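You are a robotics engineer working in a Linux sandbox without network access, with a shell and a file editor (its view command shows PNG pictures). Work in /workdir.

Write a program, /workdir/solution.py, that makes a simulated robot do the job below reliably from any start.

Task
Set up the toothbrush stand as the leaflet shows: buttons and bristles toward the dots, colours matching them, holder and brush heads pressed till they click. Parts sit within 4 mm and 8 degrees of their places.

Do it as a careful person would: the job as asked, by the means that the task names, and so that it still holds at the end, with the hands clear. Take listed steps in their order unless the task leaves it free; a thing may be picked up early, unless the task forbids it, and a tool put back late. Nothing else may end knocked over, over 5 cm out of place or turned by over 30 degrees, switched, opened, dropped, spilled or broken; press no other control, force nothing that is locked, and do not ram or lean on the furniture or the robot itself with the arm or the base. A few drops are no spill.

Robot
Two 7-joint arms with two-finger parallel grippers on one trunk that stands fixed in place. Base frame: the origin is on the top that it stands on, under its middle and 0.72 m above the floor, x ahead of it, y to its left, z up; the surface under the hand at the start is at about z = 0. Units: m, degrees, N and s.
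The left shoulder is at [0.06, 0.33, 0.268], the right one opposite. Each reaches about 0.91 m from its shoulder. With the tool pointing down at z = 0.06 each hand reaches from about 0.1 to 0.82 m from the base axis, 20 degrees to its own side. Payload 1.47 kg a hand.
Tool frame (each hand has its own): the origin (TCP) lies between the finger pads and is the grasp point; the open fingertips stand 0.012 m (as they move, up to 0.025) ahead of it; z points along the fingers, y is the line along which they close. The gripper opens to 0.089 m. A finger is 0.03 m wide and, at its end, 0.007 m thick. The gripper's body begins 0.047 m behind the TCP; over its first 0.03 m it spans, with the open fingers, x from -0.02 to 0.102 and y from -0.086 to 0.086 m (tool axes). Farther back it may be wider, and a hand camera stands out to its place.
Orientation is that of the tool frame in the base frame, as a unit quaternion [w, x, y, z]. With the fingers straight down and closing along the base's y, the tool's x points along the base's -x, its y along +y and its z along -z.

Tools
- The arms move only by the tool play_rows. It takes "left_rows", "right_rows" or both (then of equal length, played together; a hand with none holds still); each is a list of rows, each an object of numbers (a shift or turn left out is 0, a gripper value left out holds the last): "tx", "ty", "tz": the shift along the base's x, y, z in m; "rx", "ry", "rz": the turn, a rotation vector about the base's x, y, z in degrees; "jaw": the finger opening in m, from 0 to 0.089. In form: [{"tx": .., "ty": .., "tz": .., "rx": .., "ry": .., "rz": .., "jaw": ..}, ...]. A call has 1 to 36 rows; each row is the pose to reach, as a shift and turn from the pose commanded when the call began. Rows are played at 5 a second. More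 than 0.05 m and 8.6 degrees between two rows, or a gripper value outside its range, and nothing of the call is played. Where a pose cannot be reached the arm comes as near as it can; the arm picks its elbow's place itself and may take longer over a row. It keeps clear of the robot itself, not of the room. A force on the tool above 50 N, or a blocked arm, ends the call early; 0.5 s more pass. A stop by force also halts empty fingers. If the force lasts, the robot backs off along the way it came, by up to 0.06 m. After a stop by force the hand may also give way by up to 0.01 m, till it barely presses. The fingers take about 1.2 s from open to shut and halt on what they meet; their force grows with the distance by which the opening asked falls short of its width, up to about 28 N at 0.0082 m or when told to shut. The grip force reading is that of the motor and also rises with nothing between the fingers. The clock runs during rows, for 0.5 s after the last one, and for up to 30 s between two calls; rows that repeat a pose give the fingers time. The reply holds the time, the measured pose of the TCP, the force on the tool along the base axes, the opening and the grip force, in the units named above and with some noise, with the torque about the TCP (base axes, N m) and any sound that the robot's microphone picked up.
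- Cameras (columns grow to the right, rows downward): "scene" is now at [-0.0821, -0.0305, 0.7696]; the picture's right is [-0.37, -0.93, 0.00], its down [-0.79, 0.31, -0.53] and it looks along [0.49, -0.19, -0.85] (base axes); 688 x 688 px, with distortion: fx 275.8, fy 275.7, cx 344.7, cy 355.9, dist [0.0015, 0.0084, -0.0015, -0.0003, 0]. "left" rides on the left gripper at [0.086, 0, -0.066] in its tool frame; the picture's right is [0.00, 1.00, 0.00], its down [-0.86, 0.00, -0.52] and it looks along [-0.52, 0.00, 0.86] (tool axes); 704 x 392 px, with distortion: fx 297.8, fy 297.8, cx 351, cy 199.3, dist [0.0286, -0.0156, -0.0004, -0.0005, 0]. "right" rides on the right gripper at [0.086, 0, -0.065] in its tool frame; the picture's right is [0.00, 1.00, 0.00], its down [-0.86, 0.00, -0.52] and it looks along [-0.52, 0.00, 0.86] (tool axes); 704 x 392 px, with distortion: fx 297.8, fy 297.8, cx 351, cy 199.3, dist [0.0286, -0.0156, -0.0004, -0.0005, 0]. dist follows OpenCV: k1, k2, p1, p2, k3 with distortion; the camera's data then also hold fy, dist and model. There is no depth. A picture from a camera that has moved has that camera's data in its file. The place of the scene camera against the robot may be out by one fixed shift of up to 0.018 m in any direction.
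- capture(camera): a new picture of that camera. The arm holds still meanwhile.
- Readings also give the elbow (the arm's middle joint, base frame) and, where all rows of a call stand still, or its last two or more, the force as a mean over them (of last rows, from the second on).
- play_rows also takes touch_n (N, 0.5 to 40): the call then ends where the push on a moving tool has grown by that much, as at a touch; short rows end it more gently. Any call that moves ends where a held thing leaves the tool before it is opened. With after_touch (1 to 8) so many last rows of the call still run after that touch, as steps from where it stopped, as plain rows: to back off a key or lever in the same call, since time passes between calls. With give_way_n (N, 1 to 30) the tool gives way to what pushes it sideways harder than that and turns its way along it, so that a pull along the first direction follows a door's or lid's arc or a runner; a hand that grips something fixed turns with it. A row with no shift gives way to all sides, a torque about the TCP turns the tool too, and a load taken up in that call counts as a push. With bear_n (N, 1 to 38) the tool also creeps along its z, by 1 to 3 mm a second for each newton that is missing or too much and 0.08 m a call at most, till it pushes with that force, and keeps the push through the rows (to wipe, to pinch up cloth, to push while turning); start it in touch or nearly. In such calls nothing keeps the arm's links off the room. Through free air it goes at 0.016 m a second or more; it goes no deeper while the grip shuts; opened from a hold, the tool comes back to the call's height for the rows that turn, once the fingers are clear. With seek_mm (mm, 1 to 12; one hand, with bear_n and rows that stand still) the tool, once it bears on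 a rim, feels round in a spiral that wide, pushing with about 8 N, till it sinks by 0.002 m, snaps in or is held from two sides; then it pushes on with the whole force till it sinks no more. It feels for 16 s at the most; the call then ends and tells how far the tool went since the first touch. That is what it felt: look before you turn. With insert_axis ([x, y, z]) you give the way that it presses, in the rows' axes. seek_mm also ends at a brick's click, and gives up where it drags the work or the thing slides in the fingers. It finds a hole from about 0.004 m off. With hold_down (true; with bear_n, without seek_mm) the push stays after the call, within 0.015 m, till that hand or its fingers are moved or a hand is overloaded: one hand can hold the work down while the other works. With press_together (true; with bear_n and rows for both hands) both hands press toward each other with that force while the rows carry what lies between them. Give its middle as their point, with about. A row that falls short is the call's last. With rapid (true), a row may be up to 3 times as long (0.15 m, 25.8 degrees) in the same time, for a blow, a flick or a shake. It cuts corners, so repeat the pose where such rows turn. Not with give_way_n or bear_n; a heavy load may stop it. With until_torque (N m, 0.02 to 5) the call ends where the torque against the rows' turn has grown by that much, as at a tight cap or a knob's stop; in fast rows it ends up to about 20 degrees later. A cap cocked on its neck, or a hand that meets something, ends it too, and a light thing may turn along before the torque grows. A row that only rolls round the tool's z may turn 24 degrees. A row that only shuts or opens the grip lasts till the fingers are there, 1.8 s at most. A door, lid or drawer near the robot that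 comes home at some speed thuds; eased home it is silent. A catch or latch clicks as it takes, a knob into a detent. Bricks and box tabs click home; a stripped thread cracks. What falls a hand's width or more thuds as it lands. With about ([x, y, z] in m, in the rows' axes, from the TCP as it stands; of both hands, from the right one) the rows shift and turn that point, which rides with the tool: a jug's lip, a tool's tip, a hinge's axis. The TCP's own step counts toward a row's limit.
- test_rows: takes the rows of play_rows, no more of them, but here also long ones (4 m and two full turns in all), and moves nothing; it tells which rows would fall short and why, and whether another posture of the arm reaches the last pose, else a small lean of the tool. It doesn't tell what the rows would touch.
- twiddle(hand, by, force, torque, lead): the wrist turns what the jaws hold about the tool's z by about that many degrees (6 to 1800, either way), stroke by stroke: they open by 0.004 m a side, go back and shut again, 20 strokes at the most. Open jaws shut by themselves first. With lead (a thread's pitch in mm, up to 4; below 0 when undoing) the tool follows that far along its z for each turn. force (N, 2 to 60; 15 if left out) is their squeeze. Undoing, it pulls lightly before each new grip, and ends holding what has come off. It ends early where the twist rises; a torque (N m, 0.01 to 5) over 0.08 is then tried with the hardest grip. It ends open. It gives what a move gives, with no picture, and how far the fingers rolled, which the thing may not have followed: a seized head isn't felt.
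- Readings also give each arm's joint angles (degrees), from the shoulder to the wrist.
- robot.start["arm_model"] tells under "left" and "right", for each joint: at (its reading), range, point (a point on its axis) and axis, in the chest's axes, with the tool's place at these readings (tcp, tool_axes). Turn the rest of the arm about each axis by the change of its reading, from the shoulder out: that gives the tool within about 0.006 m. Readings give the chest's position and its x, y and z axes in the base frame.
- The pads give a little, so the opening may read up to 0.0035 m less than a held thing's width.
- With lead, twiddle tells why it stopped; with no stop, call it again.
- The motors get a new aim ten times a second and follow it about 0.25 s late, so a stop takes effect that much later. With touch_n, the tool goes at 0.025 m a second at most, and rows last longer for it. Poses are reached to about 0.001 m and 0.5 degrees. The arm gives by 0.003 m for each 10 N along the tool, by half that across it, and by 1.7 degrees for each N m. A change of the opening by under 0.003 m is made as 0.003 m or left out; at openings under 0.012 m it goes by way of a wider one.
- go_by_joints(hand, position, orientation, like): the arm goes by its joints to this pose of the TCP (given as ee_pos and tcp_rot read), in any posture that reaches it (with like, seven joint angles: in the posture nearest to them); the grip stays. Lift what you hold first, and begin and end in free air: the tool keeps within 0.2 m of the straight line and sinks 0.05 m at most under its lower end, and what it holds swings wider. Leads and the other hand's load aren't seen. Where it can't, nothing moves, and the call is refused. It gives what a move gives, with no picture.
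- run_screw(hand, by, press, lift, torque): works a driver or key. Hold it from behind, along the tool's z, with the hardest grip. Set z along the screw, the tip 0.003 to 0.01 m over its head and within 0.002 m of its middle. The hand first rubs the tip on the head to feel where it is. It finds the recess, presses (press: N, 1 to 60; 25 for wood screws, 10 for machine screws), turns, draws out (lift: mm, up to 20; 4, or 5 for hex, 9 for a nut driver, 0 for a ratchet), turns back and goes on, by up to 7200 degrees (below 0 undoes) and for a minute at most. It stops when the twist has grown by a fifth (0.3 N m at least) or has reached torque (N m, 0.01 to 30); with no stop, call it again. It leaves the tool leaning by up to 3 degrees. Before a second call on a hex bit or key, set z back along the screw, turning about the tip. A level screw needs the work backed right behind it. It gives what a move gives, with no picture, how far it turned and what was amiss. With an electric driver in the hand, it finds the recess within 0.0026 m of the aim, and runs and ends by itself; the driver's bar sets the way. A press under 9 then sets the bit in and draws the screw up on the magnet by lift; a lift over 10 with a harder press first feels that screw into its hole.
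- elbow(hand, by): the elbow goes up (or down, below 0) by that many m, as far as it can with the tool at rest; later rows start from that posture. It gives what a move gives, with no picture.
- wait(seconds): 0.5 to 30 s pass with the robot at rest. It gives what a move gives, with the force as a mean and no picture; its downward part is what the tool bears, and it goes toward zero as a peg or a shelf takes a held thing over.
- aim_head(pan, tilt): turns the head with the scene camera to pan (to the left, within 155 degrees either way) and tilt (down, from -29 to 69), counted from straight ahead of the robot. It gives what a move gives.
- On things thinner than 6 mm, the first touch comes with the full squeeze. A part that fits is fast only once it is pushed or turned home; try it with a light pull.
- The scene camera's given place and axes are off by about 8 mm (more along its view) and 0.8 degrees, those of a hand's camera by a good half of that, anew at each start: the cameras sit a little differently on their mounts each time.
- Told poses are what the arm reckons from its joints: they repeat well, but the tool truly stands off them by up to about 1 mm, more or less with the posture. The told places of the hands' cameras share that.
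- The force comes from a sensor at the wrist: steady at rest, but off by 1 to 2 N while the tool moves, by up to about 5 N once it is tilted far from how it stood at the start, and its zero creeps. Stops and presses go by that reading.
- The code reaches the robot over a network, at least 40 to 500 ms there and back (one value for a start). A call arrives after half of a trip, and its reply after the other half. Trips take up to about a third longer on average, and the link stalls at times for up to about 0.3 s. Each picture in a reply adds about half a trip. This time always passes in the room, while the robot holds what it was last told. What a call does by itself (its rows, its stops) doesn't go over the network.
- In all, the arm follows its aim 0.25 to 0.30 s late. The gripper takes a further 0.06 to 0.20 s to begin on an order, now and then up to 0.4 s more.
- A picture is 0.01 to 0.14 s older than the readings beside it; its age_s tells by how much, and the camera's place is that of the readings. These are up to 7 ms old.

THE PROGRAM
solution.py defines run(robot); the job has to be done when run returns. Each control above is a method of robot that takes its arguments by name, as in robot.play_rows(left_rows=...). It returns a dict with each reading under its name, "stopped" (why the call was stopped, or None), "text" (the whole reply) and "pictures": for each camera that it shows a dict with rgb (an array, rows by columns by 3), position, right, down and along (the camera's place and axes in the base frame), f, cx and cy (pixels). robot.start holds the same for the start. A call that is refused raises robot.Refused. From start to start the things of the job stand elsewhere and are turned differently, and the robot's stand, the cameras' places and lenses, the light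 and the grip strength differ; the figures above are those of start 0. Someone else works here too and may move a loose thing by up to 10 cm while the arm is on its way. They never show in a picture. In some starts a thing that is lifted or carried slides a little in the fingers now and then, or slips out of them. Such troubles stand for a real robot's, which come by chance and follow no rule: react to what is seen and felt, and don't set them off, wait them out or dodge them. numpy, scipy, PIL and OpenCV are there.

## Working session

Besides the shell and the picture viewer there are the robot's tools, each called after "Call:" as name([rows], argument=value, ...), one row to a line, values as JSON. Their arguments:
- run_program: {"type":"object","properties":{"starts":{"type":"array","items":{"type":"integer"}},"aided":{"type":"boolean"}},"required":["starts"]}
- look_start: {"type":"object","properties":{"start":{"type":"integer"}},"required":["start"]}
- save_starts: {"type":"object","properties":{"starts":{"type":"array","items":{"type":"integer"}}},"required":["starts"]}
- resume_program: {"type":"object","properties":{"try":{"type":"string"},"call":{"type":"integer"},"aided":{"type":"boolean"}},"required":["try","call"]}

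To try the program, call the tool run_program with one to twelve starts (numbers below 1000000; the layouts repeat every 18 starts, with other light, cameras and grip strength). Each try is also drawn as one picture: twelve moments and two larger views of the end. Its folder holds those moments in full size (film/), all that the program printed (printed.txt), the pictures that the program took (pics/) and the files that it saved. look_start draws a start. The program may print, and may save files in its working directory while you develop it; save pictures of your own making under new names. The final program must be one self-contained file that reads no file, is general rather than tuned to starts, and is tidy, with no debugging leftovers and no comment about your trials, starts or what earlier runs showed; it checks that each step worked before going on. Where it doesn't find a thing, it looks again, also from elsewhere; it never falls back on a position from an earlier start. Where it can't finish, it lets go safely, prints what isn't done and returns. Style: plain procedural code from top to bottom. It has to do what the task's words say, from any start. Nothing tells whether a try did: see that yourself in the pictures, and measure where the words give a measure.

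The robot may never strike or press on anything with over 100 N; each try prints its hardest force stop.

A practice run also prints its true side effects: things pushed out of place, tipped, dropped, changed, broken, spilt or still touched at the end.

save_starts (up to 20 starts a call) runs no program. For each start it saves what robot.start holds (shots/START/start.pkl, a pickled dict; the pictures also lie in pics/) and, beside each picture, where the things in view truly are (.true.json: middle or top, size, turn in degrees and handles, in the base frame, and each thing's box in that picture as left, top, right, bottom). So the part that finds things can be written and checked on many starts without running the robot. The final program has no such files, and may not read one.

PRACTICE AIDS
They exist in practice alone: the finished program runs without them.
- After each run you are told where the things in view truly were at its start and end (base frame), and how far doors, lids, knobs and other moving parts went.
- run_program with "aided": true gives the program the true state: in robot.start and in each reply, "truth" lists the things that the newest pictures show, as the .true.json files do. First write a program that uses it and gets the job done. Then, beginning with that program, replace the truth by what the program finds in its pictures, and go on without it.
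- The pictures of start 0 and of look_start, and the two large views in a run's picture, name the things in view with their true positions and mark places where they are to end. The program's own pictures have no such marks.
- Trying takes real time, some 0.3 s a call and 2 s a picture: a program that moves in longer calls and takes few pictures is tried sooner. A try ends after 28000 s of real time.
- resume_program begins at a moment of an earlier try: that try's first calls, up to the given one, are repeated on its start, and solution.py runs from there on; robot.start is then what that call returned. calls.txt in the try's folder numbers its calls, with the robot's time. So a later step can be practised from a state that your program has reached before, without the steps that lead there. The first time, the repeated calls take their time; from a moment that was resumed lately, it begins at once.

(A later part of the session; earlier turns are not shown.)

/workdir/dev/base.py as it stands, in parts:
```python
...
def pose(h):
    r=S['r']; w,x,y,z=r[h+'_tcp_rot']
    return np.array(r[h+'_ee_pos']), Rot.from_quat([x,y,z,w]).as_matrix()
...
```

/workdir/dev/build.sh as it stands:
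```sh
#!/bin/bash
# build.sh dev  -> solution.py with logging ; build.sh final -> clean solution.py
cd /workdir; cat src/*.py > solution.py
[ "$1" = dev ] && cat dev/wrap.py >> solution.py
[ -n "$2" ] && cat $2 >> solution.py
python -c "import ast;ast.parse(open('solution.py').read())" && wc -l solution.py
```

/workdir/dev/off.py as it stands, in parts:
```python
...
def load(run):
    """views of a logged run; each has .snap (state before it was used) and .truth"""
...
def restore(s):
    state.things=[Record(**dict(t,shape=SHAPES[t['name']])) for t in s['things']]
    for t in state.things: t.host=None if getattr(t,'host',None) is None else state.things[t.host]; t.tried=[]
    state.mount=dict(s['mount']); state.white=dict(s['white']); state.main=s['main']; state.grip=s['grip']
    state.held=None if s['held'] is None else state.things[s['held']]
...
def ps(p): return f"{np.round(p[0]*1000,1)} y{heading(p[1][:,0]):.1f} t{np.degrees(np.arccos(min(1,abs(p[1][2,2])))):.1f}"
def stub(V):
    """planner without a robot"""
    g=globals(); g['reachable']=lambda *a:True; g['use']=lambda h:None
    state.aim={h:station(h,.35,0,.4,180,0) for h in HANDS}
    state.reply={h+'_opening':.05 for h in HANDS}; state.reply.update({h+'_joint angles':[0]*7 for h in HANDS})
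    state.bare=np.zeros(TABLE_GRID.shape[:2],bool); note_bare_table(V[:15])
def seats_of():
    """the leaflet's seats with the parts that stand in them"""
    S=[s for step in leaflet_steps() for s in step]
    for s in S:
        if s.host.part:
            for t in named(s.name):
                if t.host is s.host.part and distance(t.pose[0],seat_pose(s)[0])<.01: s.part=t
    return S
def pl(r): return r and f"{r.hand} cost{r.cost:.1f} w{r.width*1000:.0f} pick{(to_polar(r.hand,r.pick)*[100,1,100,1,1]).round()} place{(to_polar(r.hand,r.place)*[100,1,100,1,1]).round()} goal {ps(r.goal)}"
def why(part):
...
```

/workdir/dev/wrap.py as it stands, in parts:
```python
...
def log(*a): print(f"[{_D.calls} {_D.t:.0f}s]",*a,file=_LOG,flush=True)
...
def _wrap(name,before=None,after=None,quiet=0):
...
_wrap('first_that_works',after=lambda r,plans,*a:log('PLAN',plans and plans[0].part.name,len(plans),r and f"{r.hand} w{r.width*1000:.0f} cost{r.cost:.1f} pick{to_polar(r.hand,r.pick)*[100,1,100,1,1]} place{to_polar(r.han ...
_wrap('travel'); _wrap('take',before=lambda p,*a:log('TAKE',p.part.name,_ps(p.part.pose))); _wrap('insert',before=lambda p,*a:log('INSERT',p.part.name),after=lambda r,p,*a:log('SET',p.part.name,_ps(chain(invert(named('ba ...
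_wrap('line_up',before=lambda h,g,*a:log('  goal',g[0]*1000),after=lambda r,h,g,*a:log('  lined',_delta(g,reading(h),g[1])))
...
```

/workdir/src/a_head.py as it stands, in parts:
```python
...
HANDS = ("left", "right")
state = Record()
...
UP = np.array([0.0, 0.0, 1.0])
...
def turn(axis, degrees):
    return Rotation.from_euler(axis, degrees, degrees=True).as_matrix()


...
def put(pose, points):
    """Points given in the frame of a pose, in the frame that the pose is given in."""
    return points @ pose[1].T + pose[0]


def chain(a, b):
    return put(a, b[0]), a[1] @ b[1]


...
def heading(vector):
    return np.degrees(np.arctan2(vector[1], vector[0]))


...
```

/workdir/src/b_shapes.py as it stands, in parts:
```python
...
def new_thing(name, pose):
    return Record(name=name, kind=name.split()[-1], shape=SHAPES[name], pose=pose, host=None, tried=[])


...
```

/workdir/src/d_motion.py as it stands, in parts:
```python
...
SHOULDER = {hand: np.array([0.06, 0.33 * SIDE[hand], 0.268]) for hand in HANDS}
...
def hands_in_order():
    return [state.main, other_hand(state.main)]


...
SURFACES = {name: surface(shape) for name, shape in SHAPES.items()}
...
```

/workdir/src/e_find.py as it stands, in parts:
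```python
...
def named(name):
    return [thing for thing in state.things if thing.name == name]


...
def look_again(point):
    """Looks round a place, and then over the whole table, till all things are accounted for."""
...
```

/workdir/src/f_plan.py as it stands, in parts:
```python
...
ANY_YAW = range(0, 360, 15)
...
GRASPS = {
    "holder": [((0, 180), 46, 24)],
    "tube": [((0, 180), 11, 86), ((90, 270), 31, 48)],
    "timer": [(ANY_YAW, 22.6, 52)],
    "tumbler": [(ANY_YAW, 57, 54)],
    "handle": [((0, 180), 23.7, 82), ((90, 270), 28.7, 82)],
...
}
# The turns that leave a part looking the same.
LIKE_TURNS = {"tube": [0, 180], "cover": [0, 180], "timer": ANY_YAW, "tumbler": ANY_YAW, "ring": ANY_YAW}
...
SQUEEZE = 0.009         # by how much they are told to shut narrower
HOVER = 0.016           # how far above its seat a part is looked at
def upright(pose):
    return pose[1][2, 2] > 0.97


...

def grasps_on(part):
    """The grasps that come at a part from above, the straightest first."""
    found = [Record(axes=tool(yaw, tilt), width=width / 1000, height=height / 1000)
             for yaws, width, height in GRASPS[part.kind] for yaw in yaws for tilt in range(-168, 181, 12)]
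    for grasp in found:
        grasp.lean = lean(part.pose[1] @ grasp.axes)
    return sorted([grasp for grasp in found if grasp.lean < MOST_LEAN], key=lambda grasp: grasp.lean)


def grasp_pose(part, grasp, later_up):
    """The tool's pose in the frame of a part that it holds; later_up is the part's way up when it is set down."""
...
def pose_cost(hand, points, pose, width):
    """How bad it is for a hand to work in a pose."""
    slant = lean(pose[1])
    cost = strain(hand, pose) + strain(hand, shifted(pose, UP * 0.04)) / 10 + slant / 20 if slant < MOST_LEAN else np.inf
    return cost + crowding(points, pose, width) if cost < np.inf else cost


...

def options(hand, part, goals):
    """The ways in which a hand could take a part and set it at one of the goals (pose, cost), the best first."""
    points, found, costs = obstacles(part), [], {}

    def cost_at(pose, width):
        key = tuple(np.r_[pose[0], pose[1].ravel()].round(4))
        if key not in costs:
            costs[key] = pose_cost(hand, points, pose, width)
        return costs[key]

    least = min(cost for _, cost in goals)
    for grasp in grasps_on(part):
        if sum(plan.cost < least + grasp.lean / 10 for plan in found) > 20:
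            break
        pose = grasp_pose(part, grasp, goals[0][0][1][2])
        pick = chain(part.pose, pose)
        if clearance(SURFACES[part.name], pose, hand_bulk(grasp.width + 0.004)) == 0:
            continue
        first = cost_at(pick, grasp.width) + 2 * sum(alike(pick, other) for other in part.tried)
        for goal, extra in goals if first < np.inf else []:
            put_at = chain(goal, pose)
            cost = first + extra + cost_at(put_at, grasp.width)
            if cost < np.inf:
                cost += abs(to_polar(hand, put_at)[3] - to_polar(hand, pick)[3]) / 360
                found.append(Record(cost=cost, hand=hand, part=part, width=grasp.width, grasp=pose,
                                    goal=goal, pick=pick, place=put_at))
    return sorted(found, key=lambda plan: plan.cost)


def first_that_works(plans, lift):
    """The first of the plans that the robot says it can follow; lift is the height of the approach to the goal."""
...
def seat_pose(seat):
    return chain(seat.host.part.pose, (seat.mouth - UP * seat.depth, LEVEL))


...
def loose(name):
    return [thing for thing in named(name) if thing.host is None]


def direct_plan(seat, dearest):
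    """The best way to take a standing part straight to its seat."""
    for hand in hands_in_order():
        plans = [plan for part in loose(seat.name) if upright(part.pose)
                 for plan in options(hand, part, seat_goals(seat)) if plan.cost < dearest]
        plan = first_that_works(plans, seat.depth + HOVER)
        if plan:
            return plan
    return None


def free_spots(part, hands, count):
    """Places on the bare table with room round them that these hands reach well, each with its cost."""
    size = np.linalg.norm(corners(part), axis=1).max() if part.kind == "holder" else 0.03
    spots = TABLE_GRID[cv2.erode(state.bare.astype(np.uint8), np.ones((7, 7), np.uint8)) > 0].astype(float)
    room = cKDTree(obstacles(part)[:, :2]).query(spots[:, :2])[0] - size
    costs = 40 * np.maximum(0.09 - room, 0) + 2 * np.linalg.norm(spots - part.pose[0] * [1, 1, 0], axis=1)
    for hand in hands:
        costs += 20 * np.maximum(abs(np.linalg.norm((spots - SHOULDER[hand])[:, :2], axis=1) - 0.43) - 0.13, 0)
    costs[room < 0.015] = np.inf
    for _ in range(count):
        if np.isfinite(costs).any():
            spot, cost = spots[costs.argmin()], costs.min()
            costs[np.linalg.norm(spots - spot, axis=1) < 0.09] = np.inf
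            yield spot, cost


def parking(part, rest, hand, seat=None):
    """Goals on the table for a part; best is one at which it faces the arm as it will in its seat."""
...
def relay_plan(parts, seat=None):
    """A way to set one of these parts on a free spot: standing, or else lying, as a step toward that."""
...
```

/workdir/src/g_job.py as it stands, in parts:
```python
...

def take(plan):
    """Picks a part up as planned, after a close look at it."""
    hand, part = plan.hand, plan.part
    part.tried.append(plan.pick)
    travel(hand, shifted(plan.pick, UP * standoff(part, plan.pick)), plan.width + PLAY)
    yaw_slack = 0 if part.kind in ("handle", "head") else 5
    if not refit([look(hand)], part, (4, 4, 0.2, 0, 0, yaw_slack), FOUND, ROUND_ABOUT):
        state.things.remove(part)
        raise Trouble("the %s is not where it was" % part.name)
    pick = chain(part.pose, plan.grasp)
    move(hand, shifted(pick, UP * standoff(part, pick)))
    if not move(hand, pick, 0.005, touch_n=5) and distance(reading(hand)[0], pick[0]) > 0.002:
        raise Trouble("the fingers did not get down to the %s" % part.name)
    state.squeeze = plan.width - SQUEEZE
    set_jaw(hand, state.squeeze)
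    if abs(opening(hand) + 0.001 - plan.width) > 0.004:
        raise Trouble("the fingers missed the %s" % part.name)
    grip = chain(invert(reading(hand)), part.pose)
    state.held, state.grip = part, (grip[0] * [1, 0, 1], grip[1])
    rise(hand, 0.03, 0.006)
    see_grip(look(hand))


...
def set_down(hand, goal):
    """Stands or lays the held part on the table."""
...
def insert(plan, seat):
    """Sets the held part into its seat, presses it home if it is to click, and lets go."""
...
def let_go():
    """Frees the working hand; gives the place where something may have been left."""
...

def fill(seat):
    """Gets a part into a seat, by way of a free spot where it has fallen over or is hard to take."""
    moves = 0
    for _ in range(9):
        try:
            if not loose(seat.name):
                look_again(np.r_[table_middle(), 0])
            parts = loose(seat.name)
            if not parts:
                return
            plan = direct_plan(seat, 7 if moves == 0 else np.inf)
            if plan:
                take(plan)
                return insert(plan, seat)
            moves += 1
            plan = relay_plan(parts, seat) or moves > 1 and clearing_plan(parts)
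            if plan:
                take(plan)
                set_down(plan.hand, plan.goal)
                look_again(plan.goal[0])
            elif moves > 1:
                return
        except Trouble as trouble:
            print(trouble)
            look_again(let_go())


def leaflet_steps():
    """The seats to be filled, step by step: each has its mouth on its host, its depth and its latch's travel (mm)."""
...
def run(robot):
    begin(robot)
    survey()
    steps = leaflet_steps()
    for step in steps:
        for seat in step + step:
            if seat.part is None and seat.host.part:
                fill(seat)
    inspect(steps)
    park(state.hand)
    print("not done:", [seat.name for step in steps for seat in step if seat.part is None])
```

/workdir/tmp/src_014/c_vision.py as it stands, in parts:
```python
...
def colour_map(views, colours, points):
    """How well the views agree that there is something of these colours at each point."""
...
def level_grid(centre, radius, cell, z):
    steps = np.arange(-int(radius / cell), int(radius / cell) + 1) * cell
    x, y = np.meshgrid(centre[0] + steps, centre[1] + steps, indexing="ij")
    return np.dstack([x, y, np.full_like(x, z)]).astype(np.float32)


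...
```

```bash
cd /workdir && python - <<'E'
s=open('src/f_plan.py').read()
s=s.replace('''# The turns that leave''','''# Grasps that will do for moving a part out of a tight spot, but not for fitting it.
ROUGH_GRASPS = {"cover": [([yaw], 6 + abs(turn("z", yaw)[1, :2]) @ [10.4, 14.1], 13) for yaw in ANY_YAW]}
# The turns that leave''')
s=s.replace('''def grasps_on(part):''','''def grasps_on(part, rough=False):''')
s=s.replace('''             for yaws, width, height in GRASPS[part.kind] for yaw in yaws for tilt in range(-168, 181, 12)]''',
'''             for yaws, width, height in (ROUGH_GRASPS.get(part.kind, []) if rough else GRASPS[part.kind])
             for yaw in yaws for tilt in range(-168, 181, 12)]''')
s=s.replace("def options(hand, part, goals):","def options(hand, part, goals, rough=False):").replace("for grasp in grasps_on(part):","for grasp in grasps_on(part, rough):")
s=s.replace('''    return chain(seat.host.part.pose, (seat.mouth''','''    host = seat.host.part.pose if seat.host.part else seat_pose(seat.host)
    return chain(host, (seat.mouth''')
s=s.replace('''    for hand in hands:
        costs += 20''','''    costs += 30 * np.maximum(0.15 - spots[:, 0], 0)
    for hand in hands:
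        costs += 20''')
s=s.replace('''        for hand in hands_in_order():
            goals = parking(parts[0], rest, hand, seat)
            movable = [part for part in parts if goals and (upright(rest) or not upright(part.pose))]
            plan = first_that_works([plan for part in movable for plan in options(hand, part, goals)], HOVER)
''','''        movable = [part for part in parts if upright(rest) or not upright(part.pose)]
        for rough, hand in [(rough, hand) for rough in (False, True) for hand in hands_in_order() if movable]:
            goals = parking(parts[0], rest, hand, seat)
            plans = [plan for part in movable if goals for plan in options(hand, part, goals, rough)]
            plan = first_that_works(plans, HOVER)
''')
s+='''

def hemmed_in(steps):
    """The loose parts that will be hard to get at when their turn has come and the stand has grown."""
    things = [thing for thing in state.things if thing.kind not in GRASPS]
    found = []
    for step in steps:
        things += [new_thing(seat.name, seat_pose(seat)) for seat in step]
        points = np.vstack([put(thing.pose, SURFACES[thing.name]) for thing in things])
        for part in [part for name in dict.fromkeys(seat.name for seat in step) for part in loose(name)]:
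            costs = (pose_cost(hand, points, chain(part.pose, grasp_pose(part, grasp, UP)), grasp.width)
                     + 2 * (hand != state.main) for hand in hands_in_order() for grasp in grasps_on(part))
            if not any(cost < 3.5 for cost in costs):
                found.append(part)
    return found
'''
open('src/f_plan.py','w').write(s)
s=open('src/g_job.py').read()
s=s.replace("state.squeeze = plan.width - SQUEEZE","state.squeeze = min(width for _, width, _ in GRASPS[part.kind]) / 1000 - SQUEEZE")
s=s.replace('''def fill(seat):''','''def relay(plan):
    take(plan)
    set_down(plan.hand, plan.goal)
    look_again(plan.goal[0])


def make_room(steps):
    """Moves the parts that the growing stand would shut in to free spots while that can be done."""
    for part in hemmed_in(steps):
        try:
            plan = part in state.things and relay_plan([part])
            if plan:
                relay(plan)
        except Trouble as trouble:
            print(trouble)
            look_again(let_go())


def fill(seat):''')
s=s.replace('''                take(plan)
                set_down(plan.hand, plan.goal)
                look_again(plan.goal[0])
            elif''','''                relay(plan)
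            elif''')
s=s.replace('''    for step in steps:
        for seat in step + step:''','''    for step in steps:
        make_room(steps)
        for seat in step + step:''')
open('src/g_job.py','w').write(s)
s=open('dev/wrap.py').read()
s=s.replace("_wrap('travel');","_wrap('hemmed_in',after=lambda r,s:r and log('HEMMED',[t.name for t in r],round(_D.cpu))); _wrap('travel');")
open('dev/wrap.py','w').write(s)
E
cat > tmp/t13.py <<'E'
import sys,time; sys.path.insert(0,'dev')
from off import *
for run,i,name in (('014_start13',451,'red cover'),):
    V=load(run); v=[v for v in V if v.id>i][0]; restore(v.snap); stub(V)
    seat=[s for s in seats_of() if s.name==name][0]
    t=time.time(); print('   relay',pl(relay_plan(loose(name),seat)),round(time.time()-t,1))
for run in ('014_start1','014_start9','014_start13','014_start14'):
    V=load(run); restore(V[15].snap); stub(V); t=time.time(); H=hemmed_in(leaflet_steps()); print(run,round(time.time()-t,1))
    for p in H: t=time.time(); print('  ',p.name,ps(p.pose),pl(relay_plan([p])),round(time.time()-t,1))
E
python tmp/t13.py
```

```text
   relay right cost2.7 w23 pick[ 36.  53.   4. 241.  -0.] place[ 31. -47.   4. 146.   0.] goal [ 270. -555.    0.] y-125.7 t0.0 4.0
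014_start1 0.4
014_start9 0.4
014_start13 1.7
   red cover [281.5 -40.9   0. ] y68.4 t0.0 right cost3.1 w16 pick[ 36.  53.   3. 106.  -0.] place[ 44. -35.   3.  90.   0.] goal [ 420. -585.    0.] y-35.3 t0.0 1.4
014_start14 0.7
```

```bash
cd /workdir && dev/build.sh dev
```

```text
1577 solution.py
```

Call:
run_program(starts=[0,2,3,4,5,6,7], aided=true)

```text
start 0: the program ran to its end; ended at 924 s after 484 calls; force stops 3, the hardest at 58 N; side effects: pressed on partition with the arm or base; picture: runs/015_start0/film.png
truly, at the start (base frame, m): toothbrush base middle [0.264, -0.261, 0.013], turned 45.0 degrees; toothbrush handle middle [0.425, -0.28, 0.07], turned -43.0 degrees; colour ring middle [0.128, -0.12, 0.004], turned -154.0 degrees; bristle cover middle [0.342, 0.106, 0.013], turned -66.0 degrees; toothbrush handle middle [0.418, -0.448, 0.07], turned -51.0 degrees; colour ring middle [0.075, -0.146, 0.004], turned 169.0 degrees; bristle cover middle [0.409, -0.14, 0.013], turned -44.0 degrees; toothbrush handle middle [0.64, -0.343, 0.07], turned -13.0 degrees; colour ring middle [0.173, -0.152, 0.004], turned -30.0 degrees; bristle cover middle [0.142, 0.115, 0.013], turned 174.0 degrees; toothbrush handle middle [0.608, -0.434, 0.07], turned -40.0 degrees; colour ring middle [0.356, -0.083, 0.004], turned -17.0 degrees; bristle cover middle [0.49, -0.197, 0.013], turned 122.0 degrees; tooth tumbler middle [0.5, -0.342, 0.038], turned 130.0 degrees; mint paste tube middle [0.701, -0.389, 0.056], turned -174.0 degrees; sand timer middle [0.347, -0.525, 0.038], turned 142.0 degrees
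truly, at the end (base frame, m): toothbrush base middle [0.264, -0.261, 0.013], turned 45.0 degrees; toothbrush handle middle [0.346, -0.219, 0.078], turned 44.0 degrees; colour ring middle [0.223, -0.343, 0.127], turned 130.0 degrees; bristle cover middle [0.342, 0.106, 0.013], turned -66.0 degrees; toothbrush handle middle [0.305, -0.26, 0.078], turned 45.0 degrees; colour ring middle [0.264, -0.301, 0.127], turned 91.0 degrees; bristle cover middle [0.409, -0.14, 0.013], turned -44.0 degrees; toothbrush handle middle [0.264, -0.301, 0.078], turned 45.0 degrees; colour ring middle [0.305, -0.26, 0.127], turned -66.0 degrees; bristle cover middle [0.142, 0.115, 0.013], turned 174.0 degrees; colour ring middle [0.346, -0.219, 0.127], turned -38.0 degrees; bristle cover middle [0.49, -0.197, 0.013], turned 122.0 degrees; tooth tumbler middle [0.188, -0.295, 0.054], turned 166.0 degrees; mint paste tube middle [0.263, -0.219, 0.082], turned -135.0 degrees; sand timer middle [0.298, -0.184, 0.058], turned -148.0 degrees; toothbrush head middle [0.347, -0.22, 0.165], turned 45.0 degrees
the right hand was stopped on its way
the left hand was stopped on its way
the right hand was stopped on its way
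3, in park
    travel(hand, goal)
    ~~~~~~^^^^^^^^^^^^
  File "solution.py", line 1552, in g
    try: r=f(*a,**k)
           ~^^^^^^^^
  File "solution.py", line 778, in travel
    raise Trouble("the %s hand was stopped on its way" % hand)
<run_path>.Trouble: the right hand was stopped on its way

start 2: the program ran to its end; ended at 1282 s after 643 calls; force stops 0; side effects: none; picture: runs/015_start2/film.png
truly, at the start (base frame, m): toothbrush base middle [0.288, 0.293, 0.013], turned 136.0 degrees; toothbrush handle middle [0.33, 0.081, 0.07], turned -111.0 degrees; colour ring middle [0.433, 0.288, 0.004], turned 136.0 degrees; bristle cover middle [0.403, 0.517, 0.013], turned -155.0 degrees; toothbrush handle middle [0.259, 0.083, 0.07], turned -143.0 degrees; colour ring middle [0.354, 0.408, 0.004], turned 87.0 degrees; bristle cover middle [0.347, 0.474, 0.013], turned 32.0 degrees; toothbrush handle middle [0.189, 0.024, 0.07], turned -117.0 degrees; colour ring middle [0.715, 0.276, 0.004], turned -146.0 degrees; bristle cover middle [0.642, 0.328, 0.013], turned 127.0 degrees; toothbrush handle middle [0.095, 0.013, 0.07], turned -119.0 degrees; colour ring middle [0.372, 0.364, 0.004], turned -176.0 degrees; bristle cover middle [0.664, 0.559, 0.013], turned 124.0 degrees; tooth tumbler middle [0.223, 0.181, 0.038], turned -68.0 degrees; mint paste tube middle [0.254, -0.045, 0.056], turned 77.0 degrees; sand timer middle [0.154, 0.086, 0.038], turned -138.0 degrees
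truly, at the end (base frame, m): toothbrush base middle [0.287, 0.293, 0.013], turned 136.0 degrees; toothbrush handle middle [0.328, 0.293, 0.078], turned 136.0 degrees; colour ring middle [0.369, 0.253, 0.127], turned 124.0 degrees; bristle cover middle [0.372, 0.257, 0.188], turned 137.0 degrees; toothbrush handle middle [0.369, 0.254, 0.078], turned 136.0 degrees; colour ring middle [0.327, 0.293, 0.127], turned 59.0 degrees; bristle cover middle [0.331, 0.296, 0.188], turned -43.0 degrees; toothbrush handle middle [0.285, 0.334, 0.078], turned 136.0 degrees; colour ring middle [0.285, 0.334, 0.127], turned -143.0 degrees; bristle cover middle [0.288, 0.337, 0.188], turned 138.0 degrees; toothbrush handle middle [0.244, 0.374, 0.078], turned 137.0 degrees; colour ring middle [0.243, 0.374, 0.127], turned -169.0 degrees; bristle cover middle [0.247, 0.376, 0.188], turned 138.0 degrees; tooth tumbler middle [0.322, 0.217, 0.054], turned -51.0 degrees; mint paste tube middle [0.245, 0.291, 0.082], turned 136.0 degrees; sand timer middle [0.209, 0.325, 0.058], turned -46.0 degrees
the right hand was stopped on its way
there is no free way for the left hand
the left hand was stopped on its way
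not done: []

start 3: the program ran to its end; ended at 1419 s after 615 calls; force stops 0; side effects: pressed on partition with the arm or base; picture: runs/015_start3/film.png
truly, at the start (base frame, m): toothbrush base middle [0.345, -0.308, 0.013], turned 136.0 degrees; toothbrush handle middle [0.162, -0.212, 0.07], turned 118.0 degrees; colour ring middle [0.505, -0.231, 0.004], turned 66.0 degrees; bristle cover middle [0.629, -0.632, 0.013], turned -25.0 degrees; toothbrush handle middle [0.219, -0.159, 0.07], turned 138.0 degrees; colour ring middle [0.488, -0.185, 0.004], turned -19.0 degrees; toothbrush handle middle [0.125, -0.028, 0.07], turned 129.0 degrees; colour ring middle [0.383, -0.181, 0.004], turned -67.0 degrees; bristle cover middle [0.596, -0.279, 0.013], turned 75.0 degrees; toothbrush handle middle [0.139, 0.042, 0.07], turned 98.0 degrees; colour ring middle [0.665, -0.598, 0.004], turned -154.0 degrees; bristle cover middle [0.622, -0.359, 0.013], turned 90.0 degrees; tooth tumbler middle [0.29, -0.017, 0.038], turned 111.0 degrees; mint paste tube middle [0.033, -0.129, 0.056], turned 68.0 degrees; sand timer middle [-0.093, -0.127, 0.038], turned 105.0 degrees; toothbrush head middle [0.533, -0.648, 0.042], turned 132.0 degrees
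truly, at the end (base frame, m): toothbrush base middle [0.345, -0.308, 0.013], turned 136.0 degrees; toothbrush handle middle [0.302, -0.228, 0.078], turned 137.0 degrees; colour ring middle [0.428, -0.348, 0.127], turned 57.0 degrees; bristle cover middle [0.431, -0.345, 0.188], turned -44.0 degrees; toothbrush handle middle [0.428, -0.348, 0.078], turned 137.0 degrees; colour ring middle [0.386, -0.308, 0.127], turned -30.0 degrees; bristle cover middle [0.313, -0.384, 0.013], turned 30.0 degrees; toothbrush handle middle [0.386, -0.308, 0.078], turned 136.0 degrees; colour ring middle [0.344, -0.268, 0.127], turned -73.0 degrees; bristle cover middle [0.346, -0.265, 0.188], turned 137.0 degrees; toothbrush handle middle [0.344, -0.268, 0.078], turned 137.0 degrees; colour ring middle [0.302, -0.228, 0.127], turned -109.0 degrees; bristle cover middle [0.305, -0.225, 0.188], turned 137.0 degrees; tooth tumbler middle [0.38, -0.384, 0.054], turned 53.0 degrees; mint paste tube middle [0.303, -0.311, 0.082], turned -44.0 degrees; sand timer middle [0.267, -0.276, 0.058], turned -68.0 degrees
the right hand was stopped on its way
the right hand was stopped on its way
the fingers did not get down to the purple ring
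the right hand was stopped on its way
the right hand was stopped on its way
not done: ['red cover']

start 4: the program ran to its end; ended at 1261 s after 664 calls; force stops 0; side effects: none; picture: runs/015_start4/film.png
truly, at the start (base frame, m): toothbrush base middle [0.287, 0.344, 0.013], turned -45.0 degrees; toothbrush handle middle [0.286, 0.171, 0.07], turned -123.0 degrees; colour ring middle [0.358, 0.562, 0.004], turned -120.0 degrees; bristle cover middle [0.637, 0.594, 0.013], turned 62.0 degrees; toothbrush handle middle [0.279, 0.084, 0.07], turned -131.0 degrees; colour ring middle [0.479, 0.559, 0.004], turned 54.0 degrees; bristle cover middle [0.379, 0.481, 0.013], turned 158.0 degrees; toothbrush handle middle [0.207, 0.068, 0.07], turned -150.0 degrees; colour ring middle [0.408, 0.38, 0.004], turned -25.0 degrees; bristle cover middle [0.727, 0.286, 0.013], turned 127.0 degrees; toothbrush handle middle [0.095, -0.023, 0.07], turned -162.0 degrees; colour ring middle [0.339, 0.458, 0.004], turned -39.0 degrees; bristle cover middle [0.674, 0.361, 0.013], turned -82.0 degrees; tooth tumbler middle [0.434, 0.191, 0.038], turned 88.0 degrees; mint paste tube middle [0.242, 0.119, 0.056], turned 36.0 degrees; sand timer middle [0.135, 0.231, 0.038], turned 42.0 degrees
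truly, at the end (base frame, m): toothbrush base middle [0.287, 0.344, 0.013], turned -45.0 degrees; toothbrush handle middle [0.289, 0.304, 0.078], turned -45.0 degrees; colour ring middle [0.207, 0.387, 0.127], turned -143.0 degrees; bristle cover middle [0.205, 0.384, 0.188], turned 134.0 degrees; toothbrush handle middle [0.248, 0.345, 0.078], turned -46.0 degrees; colour ring middle [0.247, 0.345, 0.127], turned 32.0 degrees; bristle cover middle [0.245, 0.343, 0.188], turned 134.0 degrees; toothbrush handle middle [0.329, 0.263, 0.078], turned -45.0 degrees; colour ring middle [0.289, 0.304, 0.127], turned -40.0 degrees; bristle cover middle [0.287, 0.302, 0.188], turned 134.0 degrees; toothbrush handle middle [0.207, 0.386, 0.078], turned -49.0 degrees; colour ring middle [0.329, 0.263, 0.127], turned -83.0 degrees; bristle cover middle [0.327, 0.26, 0.188], turned -44.0 degrees; tooth tumbler middle [0.255, 0.421, 0.054], turned 132.0 degrees; mint paste tube middle [0.33, 0.347, 0.082], turned 135.0 degrees; sand timer middle [0.365, 0.311, 0.058], turned 88.0 degrees
the holder is not where it was
the head has slid too far in the fingers to be pressed
the left hand was stopped on its way
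the left hand was stopped on its way
not done: []

start 5: the program ran to its end; ended at 1172 s after 686 calls; force stops 0; side effects: none; picture: runs/015_start5/film.png
truly, at the start (base frame, m): toothbrush base middle [0.367, -0.283, 0.013], turned 137.0 degrees; toothbrush handle middle [0.478, -0.422, 0.07], turned -28.0 degrees; colour ring middle [0.36, 0.093, 0.004], turned -16.0 degrees; bristle cover middle [0.092, -0.25, 0.013], turned 166.0 degrees; toothbrush handle middle [0.434, -0.452, 0.07], turned -41.0 degrees; colour ring middle [0.09, 0.05, 0.004], turned 90.0 degrees; bristle cover middle [0.084, -0.109, 0.013], turned 123.0 degrees; toothbrush handle middle [0.546, -0.379, 0.07], turned -61.0 degrees; colour ring middle [0.29, -0.022, 0.004], turned 152.0 degrees; bristle cover middle [0.323, -0.38, 0.013], turned -93.0 degrees; toothbrush handle middle [0.581, -0.521, 0.07], turned -76.0 degrees; colour ring middle [0.218, -0.288, 0.004], turned 61.0 degrees; bristle cover middle [0.256, 0.035, 0.013], turned -75.0 degrees; tooth tumbler middle [0.794, -0.422, 0.038], turned -153.0 degrees; mint paste tube middle [0.691, -0.376, 0.056], turned 90.0 degrees; sand timer middle [0.44, -0.206, 0.038], turned 159.0 degrees
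truly, at the end (base frame, m): toothbrush base middle [0.367, -0.283, 0.013], turned 137.0 degrees; toothbrush handle middle [0.45, -0.321, 0.078], turned 137.0 degrees; colour ring middle [0.45, -0.322, 0.127], turned -71.0 degrees; bristle cover middle [0.092, -0.25, 0.013], turned 166.0 degrees; toothbrush handle middle [0.407, -0.282, 0.078], turned 138.0 degrees; colour ring middle [0.407, -0.282, 0.127], turned 23.0 degrees; bristle cover middle [0.409, -0.279, 0.188], turned 137.0 degrees; toothbrush handle middle [0.365, -0.243, 0.078], turned 138.0 degrees; colour ring middle [0.365, -0.243, 0.127], turned 108.0 degrees; bristle cover middle [0.368, -0.24, 0.188], turned -43.0 degrees; toothbrush handle middle [0.322, -0.204, 0.078], turned 137.0 degrees; colour ring middle [0.322, -0.203, 0.127], turned 150.0 degrees; bristle cover middle [0.325, -0.2, 0.188], turned -43.0 degrees; tooth tumbler middle [0.403, -0.358, 0.054], turned -145.0 degrees; mint paste tube middle [0.325, -0.286, 0.082], turned 136.0 degrees; sand timer middle [0.288, -0.253, 0.058], turned 167.0 degrees
the right hand was stopped on its way
the right hand was stopped on its way
not done: ['blue cover']

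start 6: the program ran to its end; ended at 877 s after 514 calls; force stops 0; side effects: none; picture: runs/015_start6/film.png
truly, at the start (base frame, m): toothbrush base middle [0.382, 0.255, 0.013], turned -127.0 degrees; toothbrush handle middle [0.238, 0.148, 0.07], turned -97.0 degrees; colour ring middle [0.549, 0.426, 0.012], turned 38.0 degrees; bristle cover middle [0.426, 0.508, 0.013], turned 36.0 degrees; toothbrush handle middle [0.242, 0.066, 0.07], turned -135.0 degrees; colour ring middle [0.612, 0.617, 0.004], turned -100.0 degrees; bristle cover middle [0.517, 0.511, 0.013], turned -32.0 degrees; toothbrush handle middle [0.184, -0.024, 0.07], turned -100.0 degrees; colour ring middle [0.777, 0.389, 0.004], turned -96.0 degrees; bristle cover middle [0.51, 0.71, 0.013], turned 59.0 degrees; toothbrush handle middle [0.139, -0.056, 0.07], turned -143.0 degrees; colour ring middle [0.509, 0.209, 0.004], turned 36.0 degrees; bristle cover middle [0.395, 0.433, 0.013], turned 4.0 degrees; tooth tumbler middle [0.281, -0.045, 0.038], turned 63.0 degrees; mint paste tube middle [0.183, 0.272, 0.056], turned 102.0 degrees; sand timer middle [0.274, 0.358, 0.038], turned 152.0 degrees
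truly, at the end (base frame, m): toothbrush base middle [0.382, 0.255, 0.013], turned -127.0 degrees; toothbrush handle middle [0.343, 0.249, 0.078], turned -127.0 degrees; colour ring middle [0.413, 0.341, 0.127], turned 33.0 degrees; bristle cover middle [0.411, 0.344, 0.188], turned 52.0 degrees; toothbrush handle middle [0.413, 0.341, 0.078], turned -127.0 degrees; colour ring middle [0.379, 0.295, 0.127], turned -135.0 degrees; bristle cover middle [0.376, 0.297, 0.188], turned -128.0 degrees; toothbrush handle middle [0.307, 0.203, 0.078], turned -130.0 degrees; colour ring middle [0.343, 0.249, 0.127], turned -112.0 degrees; bristle cover middle [0.341, 0.252, 0.188], turned 52.0 degrees; toothbrush handle middle [0.378, 0.295, 0.078], turned -129.0 degrees; colour ring middle [0.308, 0.203, 0.127], turned 19.0 degrees; bristle cover middle [0.305, 0.205, 0.188], turned -128.0 degrees; tooth tumbler middle [0.455, 0.298, 0.054], turned 118.0 degrees; mint paste tube middle [0.39, 0.214, 0.082], turned 52.0 degrees; sand timer middle [0.36, 0.173, 0.058], turned 116.0 degrees
not done: []

start 7: the program ran to its end; ended at 989 s after 580 calls; force stops 0; side effects: none; picture: runs/015_start7/film.png
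truly, at the start (base frame, m): toothbrush base middle [0.371, 0.265, 0.013], turned -135.0 degrees; toothbrush handle middle [0.168, 0.165, 0.07], turned -114.0 degrees; colour ring middle [0.437, 0.564, 0.004], turned 149.0 degrees; bristle cover middle [0.684, 0.308, 0.013], turned 25.0 degrees; toothbrush handle middle [0.259, 0.048, 0.07], turned -112.0 degrees; colour ring middle [0.712, 0.432, 0.004], turned 117.0 degrees; bristle cover middle [0.394, 0.548, 0.013], turned 151.0 degrees; toothbrush handle middle [0.233, 0.13, 0.07], turned -129.0 degrees; colour ring middle [0.206, 0.308, 0.004], turned -158.0 degrees; bristle cover middle [0.727, 0.382, 0.013], turned -112.0 degrees; toothbrush handle middle [0.155, 0.079, 0.07], turned -121.0 degrees; colour ring middle [0.774, 0.484, 0.004], turned 23.0 degrees; bristle cover middle [0.399, 0.128, 0.013], turned -41.0 degrees; tooth tumbler middle [0.226, -0.08, 0.038], turned -41.0 degrees; mint paste tube middle [0.095, 0.231, 0.056], turned -174.0 degrees; sand timer middle [0.3, -0.031, 0.038], turned 77.0 degrees
truly, at the end (base frame, m): toothbrush base middle [0.371, 0.265, 0.013], turned -135.0 degrees; toothbrush handle middle [0.29, 0.223, 0.078], turned -134.0 degrees; colour ring middle [0.414, 0.347, 0.127], turned 104.0 degrees; bristle cover middle [0.411, 0.349, 0.188], turned -135.0 degrees; toothbrush handle middle [0.372, 0.306, 0.078], turned -138.0 degrees; colour ring middle [0.372, 0.306, 0.127], turned 111.0 degrees; bristle cover middle [0.37, 0.308, 0.188], turned 46.0 degrees; toothbrush handle middle [0.413, 0.347, 0.078], turned -135.0 degrees; colour ring middle [0.331, 0.265, 0.127], turned -177.0 degrees; bristle cover middle [0.329, 0.267, 0.188], turned -134.0 degrees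; toothbrush handle middle [0.331, 0.265, 0.078], turned -135.0 degrees; colour ring middle [0.29, 0.223, 0.127], turned -13.0 degrees; bristle cover middle [0.288, 0.225, 0.188], turned -134.0 degrees; tooth tumbler middle [0.449, 0.298, 0.054], turned 24.0 degrees; mint paste tube middle [0.095, 0.231, 0.056], turned -174.0 degrees; sand timer middle [0.339, 0.188, 0.058], turned 101.0 degrees
the left hand was stopped on its way
not done: ['tube']
```

```bash
cd /workdir
for s in 0 2 3 4 5 7; do echo "== $s"; grep -B1 "stopped on its way" runs/015_start$s/log.txt | grep -v -E "^--|TROUBLE|File|raise|Trouble" | sed "s/  */ /g; s/\[ /[/g; s/hand out of reach, approached as far as the arm can/OOR/; s/the commanded pose now lies.*//" | cut -c1-300; done
```

```text
== 0
[409 780s] r n23 [171. 26.7 112.3] F [0.2, -1.1, 0.6] jaw 24.8/0.0 [35 -9 39 146 7 42 24] 
[454 865s] l n26 [338.1 115.1 71. ] F [-0.5, -0.7, -1.2] jaw 34.1/0.0 [109 -53 -95 177 19 -30 -87] stopped in row 25 (left hand): the arm was blocked (forearm on something outside); the commanded pose is now the measured one {'the left forearm leant on something, up to 175 N': '', 'hardest press of 
[472 901s] r n36 [374.4 172. 410.6] F [-0.2, 0.3, 0.4] jaw 88.7/0.0 [52 17 8 69 -5 84 -24] stopped in row 10 (left hand): the force on the tool passed its limit at 58 N (the readings are from after the stop) (hand on the other arm); the commanded pose is now the measured one {'hardest press of base,
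[476 907s] r n19 [364.1 185.4 428.8] F [0.9, -1.8, -1.5] jaw 88.7/0.0 [56 24 8 54 -6 94 -11] stopped in row 7 (left hand): the force on the tool passed its limit at 58 N (the readings are from after the stop) (hand on the other arm); the commanded pose is now the measured one {'hardest press of base
[479 915s] r n31 [292.8 128.2 228.3] F [0.2, -0.3, 0.3] jaw 88.7/0.0 [34 22 31 90 -2 84 -141] {'hardest press of base, trunk or arm so far': '172 N', 'stops so far': '3, the hardest at 58 N'}
[484 924s] r n36 [386.6 244. 373.4] F [0.3, -0.8, 0.8] jaw 88.7/0.0 [33 39 49 52 -24 86 -12] stopped in row 6 (right hand): the force on the tool passed its limit at 50 N (the readings are from after the stop); the commanded pose is now the measured one {'hardest press of base, trunk or arm so far':
== 2
[56 137s] r n34 [97.9 124.4 360. ] F [0.2, 0.4, 0.3] jaw 60.1/0.1 [64 29 21 59 8 125 -147] {'right OOR': 'row 23 (row 23: the arm would meet the other arm; short by 0.035 m and 2.0 degrees)'}
[245 508s] l n24 [330.1 162.8 286.5] F [-0.8, 0.5, -0.1] jaw 14.9/0.0 [100 -54 -46 134 -35 90 -27] stopped in row 11 (left hand): the held thing left the tool; the commanded pose is now the measured one {'heard': 'thud'}
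== 3
[216 510s] r n10 [192.5 -200.5 213.6] F [-0.7, 0.4, 0.3] jaw 38.0/0.1 stopped in row 3 (right hand): the arm was blocked (upper arm on something outside); the commanded pose is now the measured one {'the right upper arm leant on something, up to 67 N': '', 'hardest press of base, trunk or arm so far
[239 558s] r n17 [302.1 -229.7 232.9] F [-0.4, 0.4, -1.1] jaw 23.8/24.3 [100 -78 -47 147 -48 102 -61] stopped in row 13 (right hand): the arm was blocked (forearm on something outside); the commanded pose is now the measured one {'the right forearm leant on something, up to 58 N': '', 'hardest press
[359 819s] r n20 [726.8 -537.7 227.1] F [-0.3, 0.5, 0.0] jaw 88.8/0.1 [128 -62 -108 56 -46 80 -47] {'hardest press of base, trunk or arm so far': '67 N', 'stops so far': 3}
[418 952s] r n22 [377.1 -517. 234.8] F [-0.4, 0.4, 0.1] jaw 11.2/23.1 [50 -57 -60 133 -47 85 -31] stopped in row 10 (right hand): the arm was blocked (forearm on something outside); the commanded pose is now the measured one {'the right forearm leant on something, up to 155 N': '', 'hardest press of
[471 1072s] r n26 [332.2 -503.6 233.8] F [-0.5, 0.7, 0.3] jaw 11.2/22.7 [29 -49 -49 141 -36 78 -42] stopped in row 12 (right hand): the arm was blocked (forearm on something outside); the commanded pose is now the measured one {'the right forearm leant on something, up to 159 N': '', 'hardest press 
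== 4
[595 1128s] l n23 [545. 299.2 266.9] F [0.6, 0.1, -0.8] jaw 7.7/0.0 [40 0 -36 110 1 67 24] stopped in row 11 (left hand): the held thing left the tool; the commanded pose is now the measured one {'heard': 'thud'}
[618 1171s] l n21 [439.4 271.2 267.7] F [0.2, -0.1, -0.3] jaw 8.0/0.0 [32 -19 -20 129 -7 69 48] stopped in row 12 (left hand): the held thing left the tool; the commanded pose is now the measured one {'heard': 'thud'}
== 5
[62 132s] r n36 [93. -246.3 338.1] F [-0.1, 0.3, 0.4] jaw 30.0/0.0 [73 -45 0 136 -2 125 -4] stopped in row 35 (right hand): the arm was blocked (arm near the robot's body); the commanded pose is now the measured one {'stops so far': 1}
[222 397s] r n34 [92.3 -247.3 345.1] F [-0.6, 0.2, -0.1] jaw 30.3/0.2 [70 -45 2 135 -2 126 -5] stopped in row 25 (right hand): the arm was blocked (arm near the robot's body); the commanded pose is now the measured one {'stops so far': 2}
== 7
[236 396s] l n20 [213.4 108.3 266.6] F [0.1, 0.5, -0.1] jaw 14.4/0.0 [61 -42 -4 146 -3 76 -66] stopped in row 7 (left hand): the held thing left the tool; the commanded pose is now the measured one {'heard': 'thud'}
```

```bash
cd /workdir && python - <<'E'
import pickle,numpy as np
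np.set_printoptions(precision=3,suppress=True,linewidth=200)
st=pickle.load(open('shots/3/start.pkl','rb')); m=st['arm_model']
print(m.keys()); 
for h in ('left','right'):
    print(h, {k:v for k,v in m[h].items() if k!='joints'} if isinstance(m[h],dict) else '')
    for j in (m[h]['joints'] if isinstance(m[h],dict) else m[h]): print('  ',j)
print(st['right_elbow'],st['right_joint angles'],st['chest position'])
E
cat > tmp/t6.py <<'E'
import sys; sys.path.insert(0,'dev')
from off import *
for r in (0,2,3,4,5,6,7):
    V=load(f'015_start{r}'); restore(V[15].snap); L=named('leaflet')[0]
    g=level_grid((0,0),1.2,0.005,0)
    yaw=heading(L.pose[1][:,0]); best=[]
    P3=g.copy(); m=colour_map(V[:15],'table',P3); pts=g[cv2.erode((m>.5).astype(np.uint8),np.ones((3,3)))>0][:,:2]
    (cx,cy),(w,h),a=cv2.minAreaRect(pts*1000)
    if w<h: w,h,a=h,w,a+90
    n=turn('z',a)[:2,1]; n=n*np.sign(n@L.pose[1][:2,1]); back=n@[cx,cy]+h/2
    print(r,'table',round(w),round(h),'normal',round(heading(n),1),'leaflet y',round(heading(L.pose[1][:,1]),1),'back edge from leaflet',round(back-n@L.pose[0][:2]*1000),'from shoulders',[round(back-n@SHOULDER[x][:2]*1000) for x in HANDS])
E
python tmp/t6.py
```

```text
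dict_keys(['left', 'right'])
left {'at': [40.09, 18.35, 7.03, 85.74, -2.27, 76.05, -132.69], 'range': [[-175.0, 175.0], [-116.0, 118.0], [-175.0, 175.0], [-3.0, 181.0], [-175.0, 175.0], [-95.0, 178.0], [-175.0, 175.0]], 'point': [[0.06, 0.33, 0.0], [0.06, 0.33, 0.0], [0.1306, 0.2706, 0.2781], [0.1643, 0.2338, 0.2617], [0.4045, -0.0222, 0.2543], [0.4045, -0.0222, 0.2543], [0.456, -0.078, 0.1573]], 'axis': [[0.0, 0.0, -1.0], [0.644, 0.765, 0.0], [-0.2409, 0.2028, -0.9491], [0.7281, 0.6844, -0.0385], [-0.6579, 0.7134, 0.2411], [0.7351, 0.6779, -0.0001], [0.0001, 0.0, 1.0]], 'slides': [False, False, False, False, False, False, False], 'tcp': [0.456, -0.078, 0.0075], 'tool_axes': [[-1.0, 0.0001, 0.0001], [0.0001, 1.0, 0.0], [-0.0001, 0.0, -1.0]]}
0 table 1488 856 normal 45.0 leaflet y 53.9 back edge from leaflet 205 from shoulders [293, 760]
2 table 1382 831 normal -45.0 leaflet y -42.0 back edge from leaflet 238 from shoulders [764, 297]
3 table 1425 831 normal -135.0 leaflet y -140.5 back edge from leaflet 223 from shoulders [746, 279]
4 table 1377 828 normal -44.6 leaflet y -45.7 back edge from leaflet 217 from shoulders [755, 292]
5 table 1460 841 normal 45.0 leaflet y 41.5 back edge from leaflet 255 from shoulders [293, 760]
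6 table 1423 830 normal -44.7 leaflet y -42.8 back edge from leaflet 212 from shoulders [760, 296]
7 table 1407 831 normal -45.0 leaflet y -48.5 back edge from leaflet 230 from shoulders [760, 293]Traceback (most recent call last):
  File "<stdin>", line 7, in <module>
KeyError: 'joints'
```

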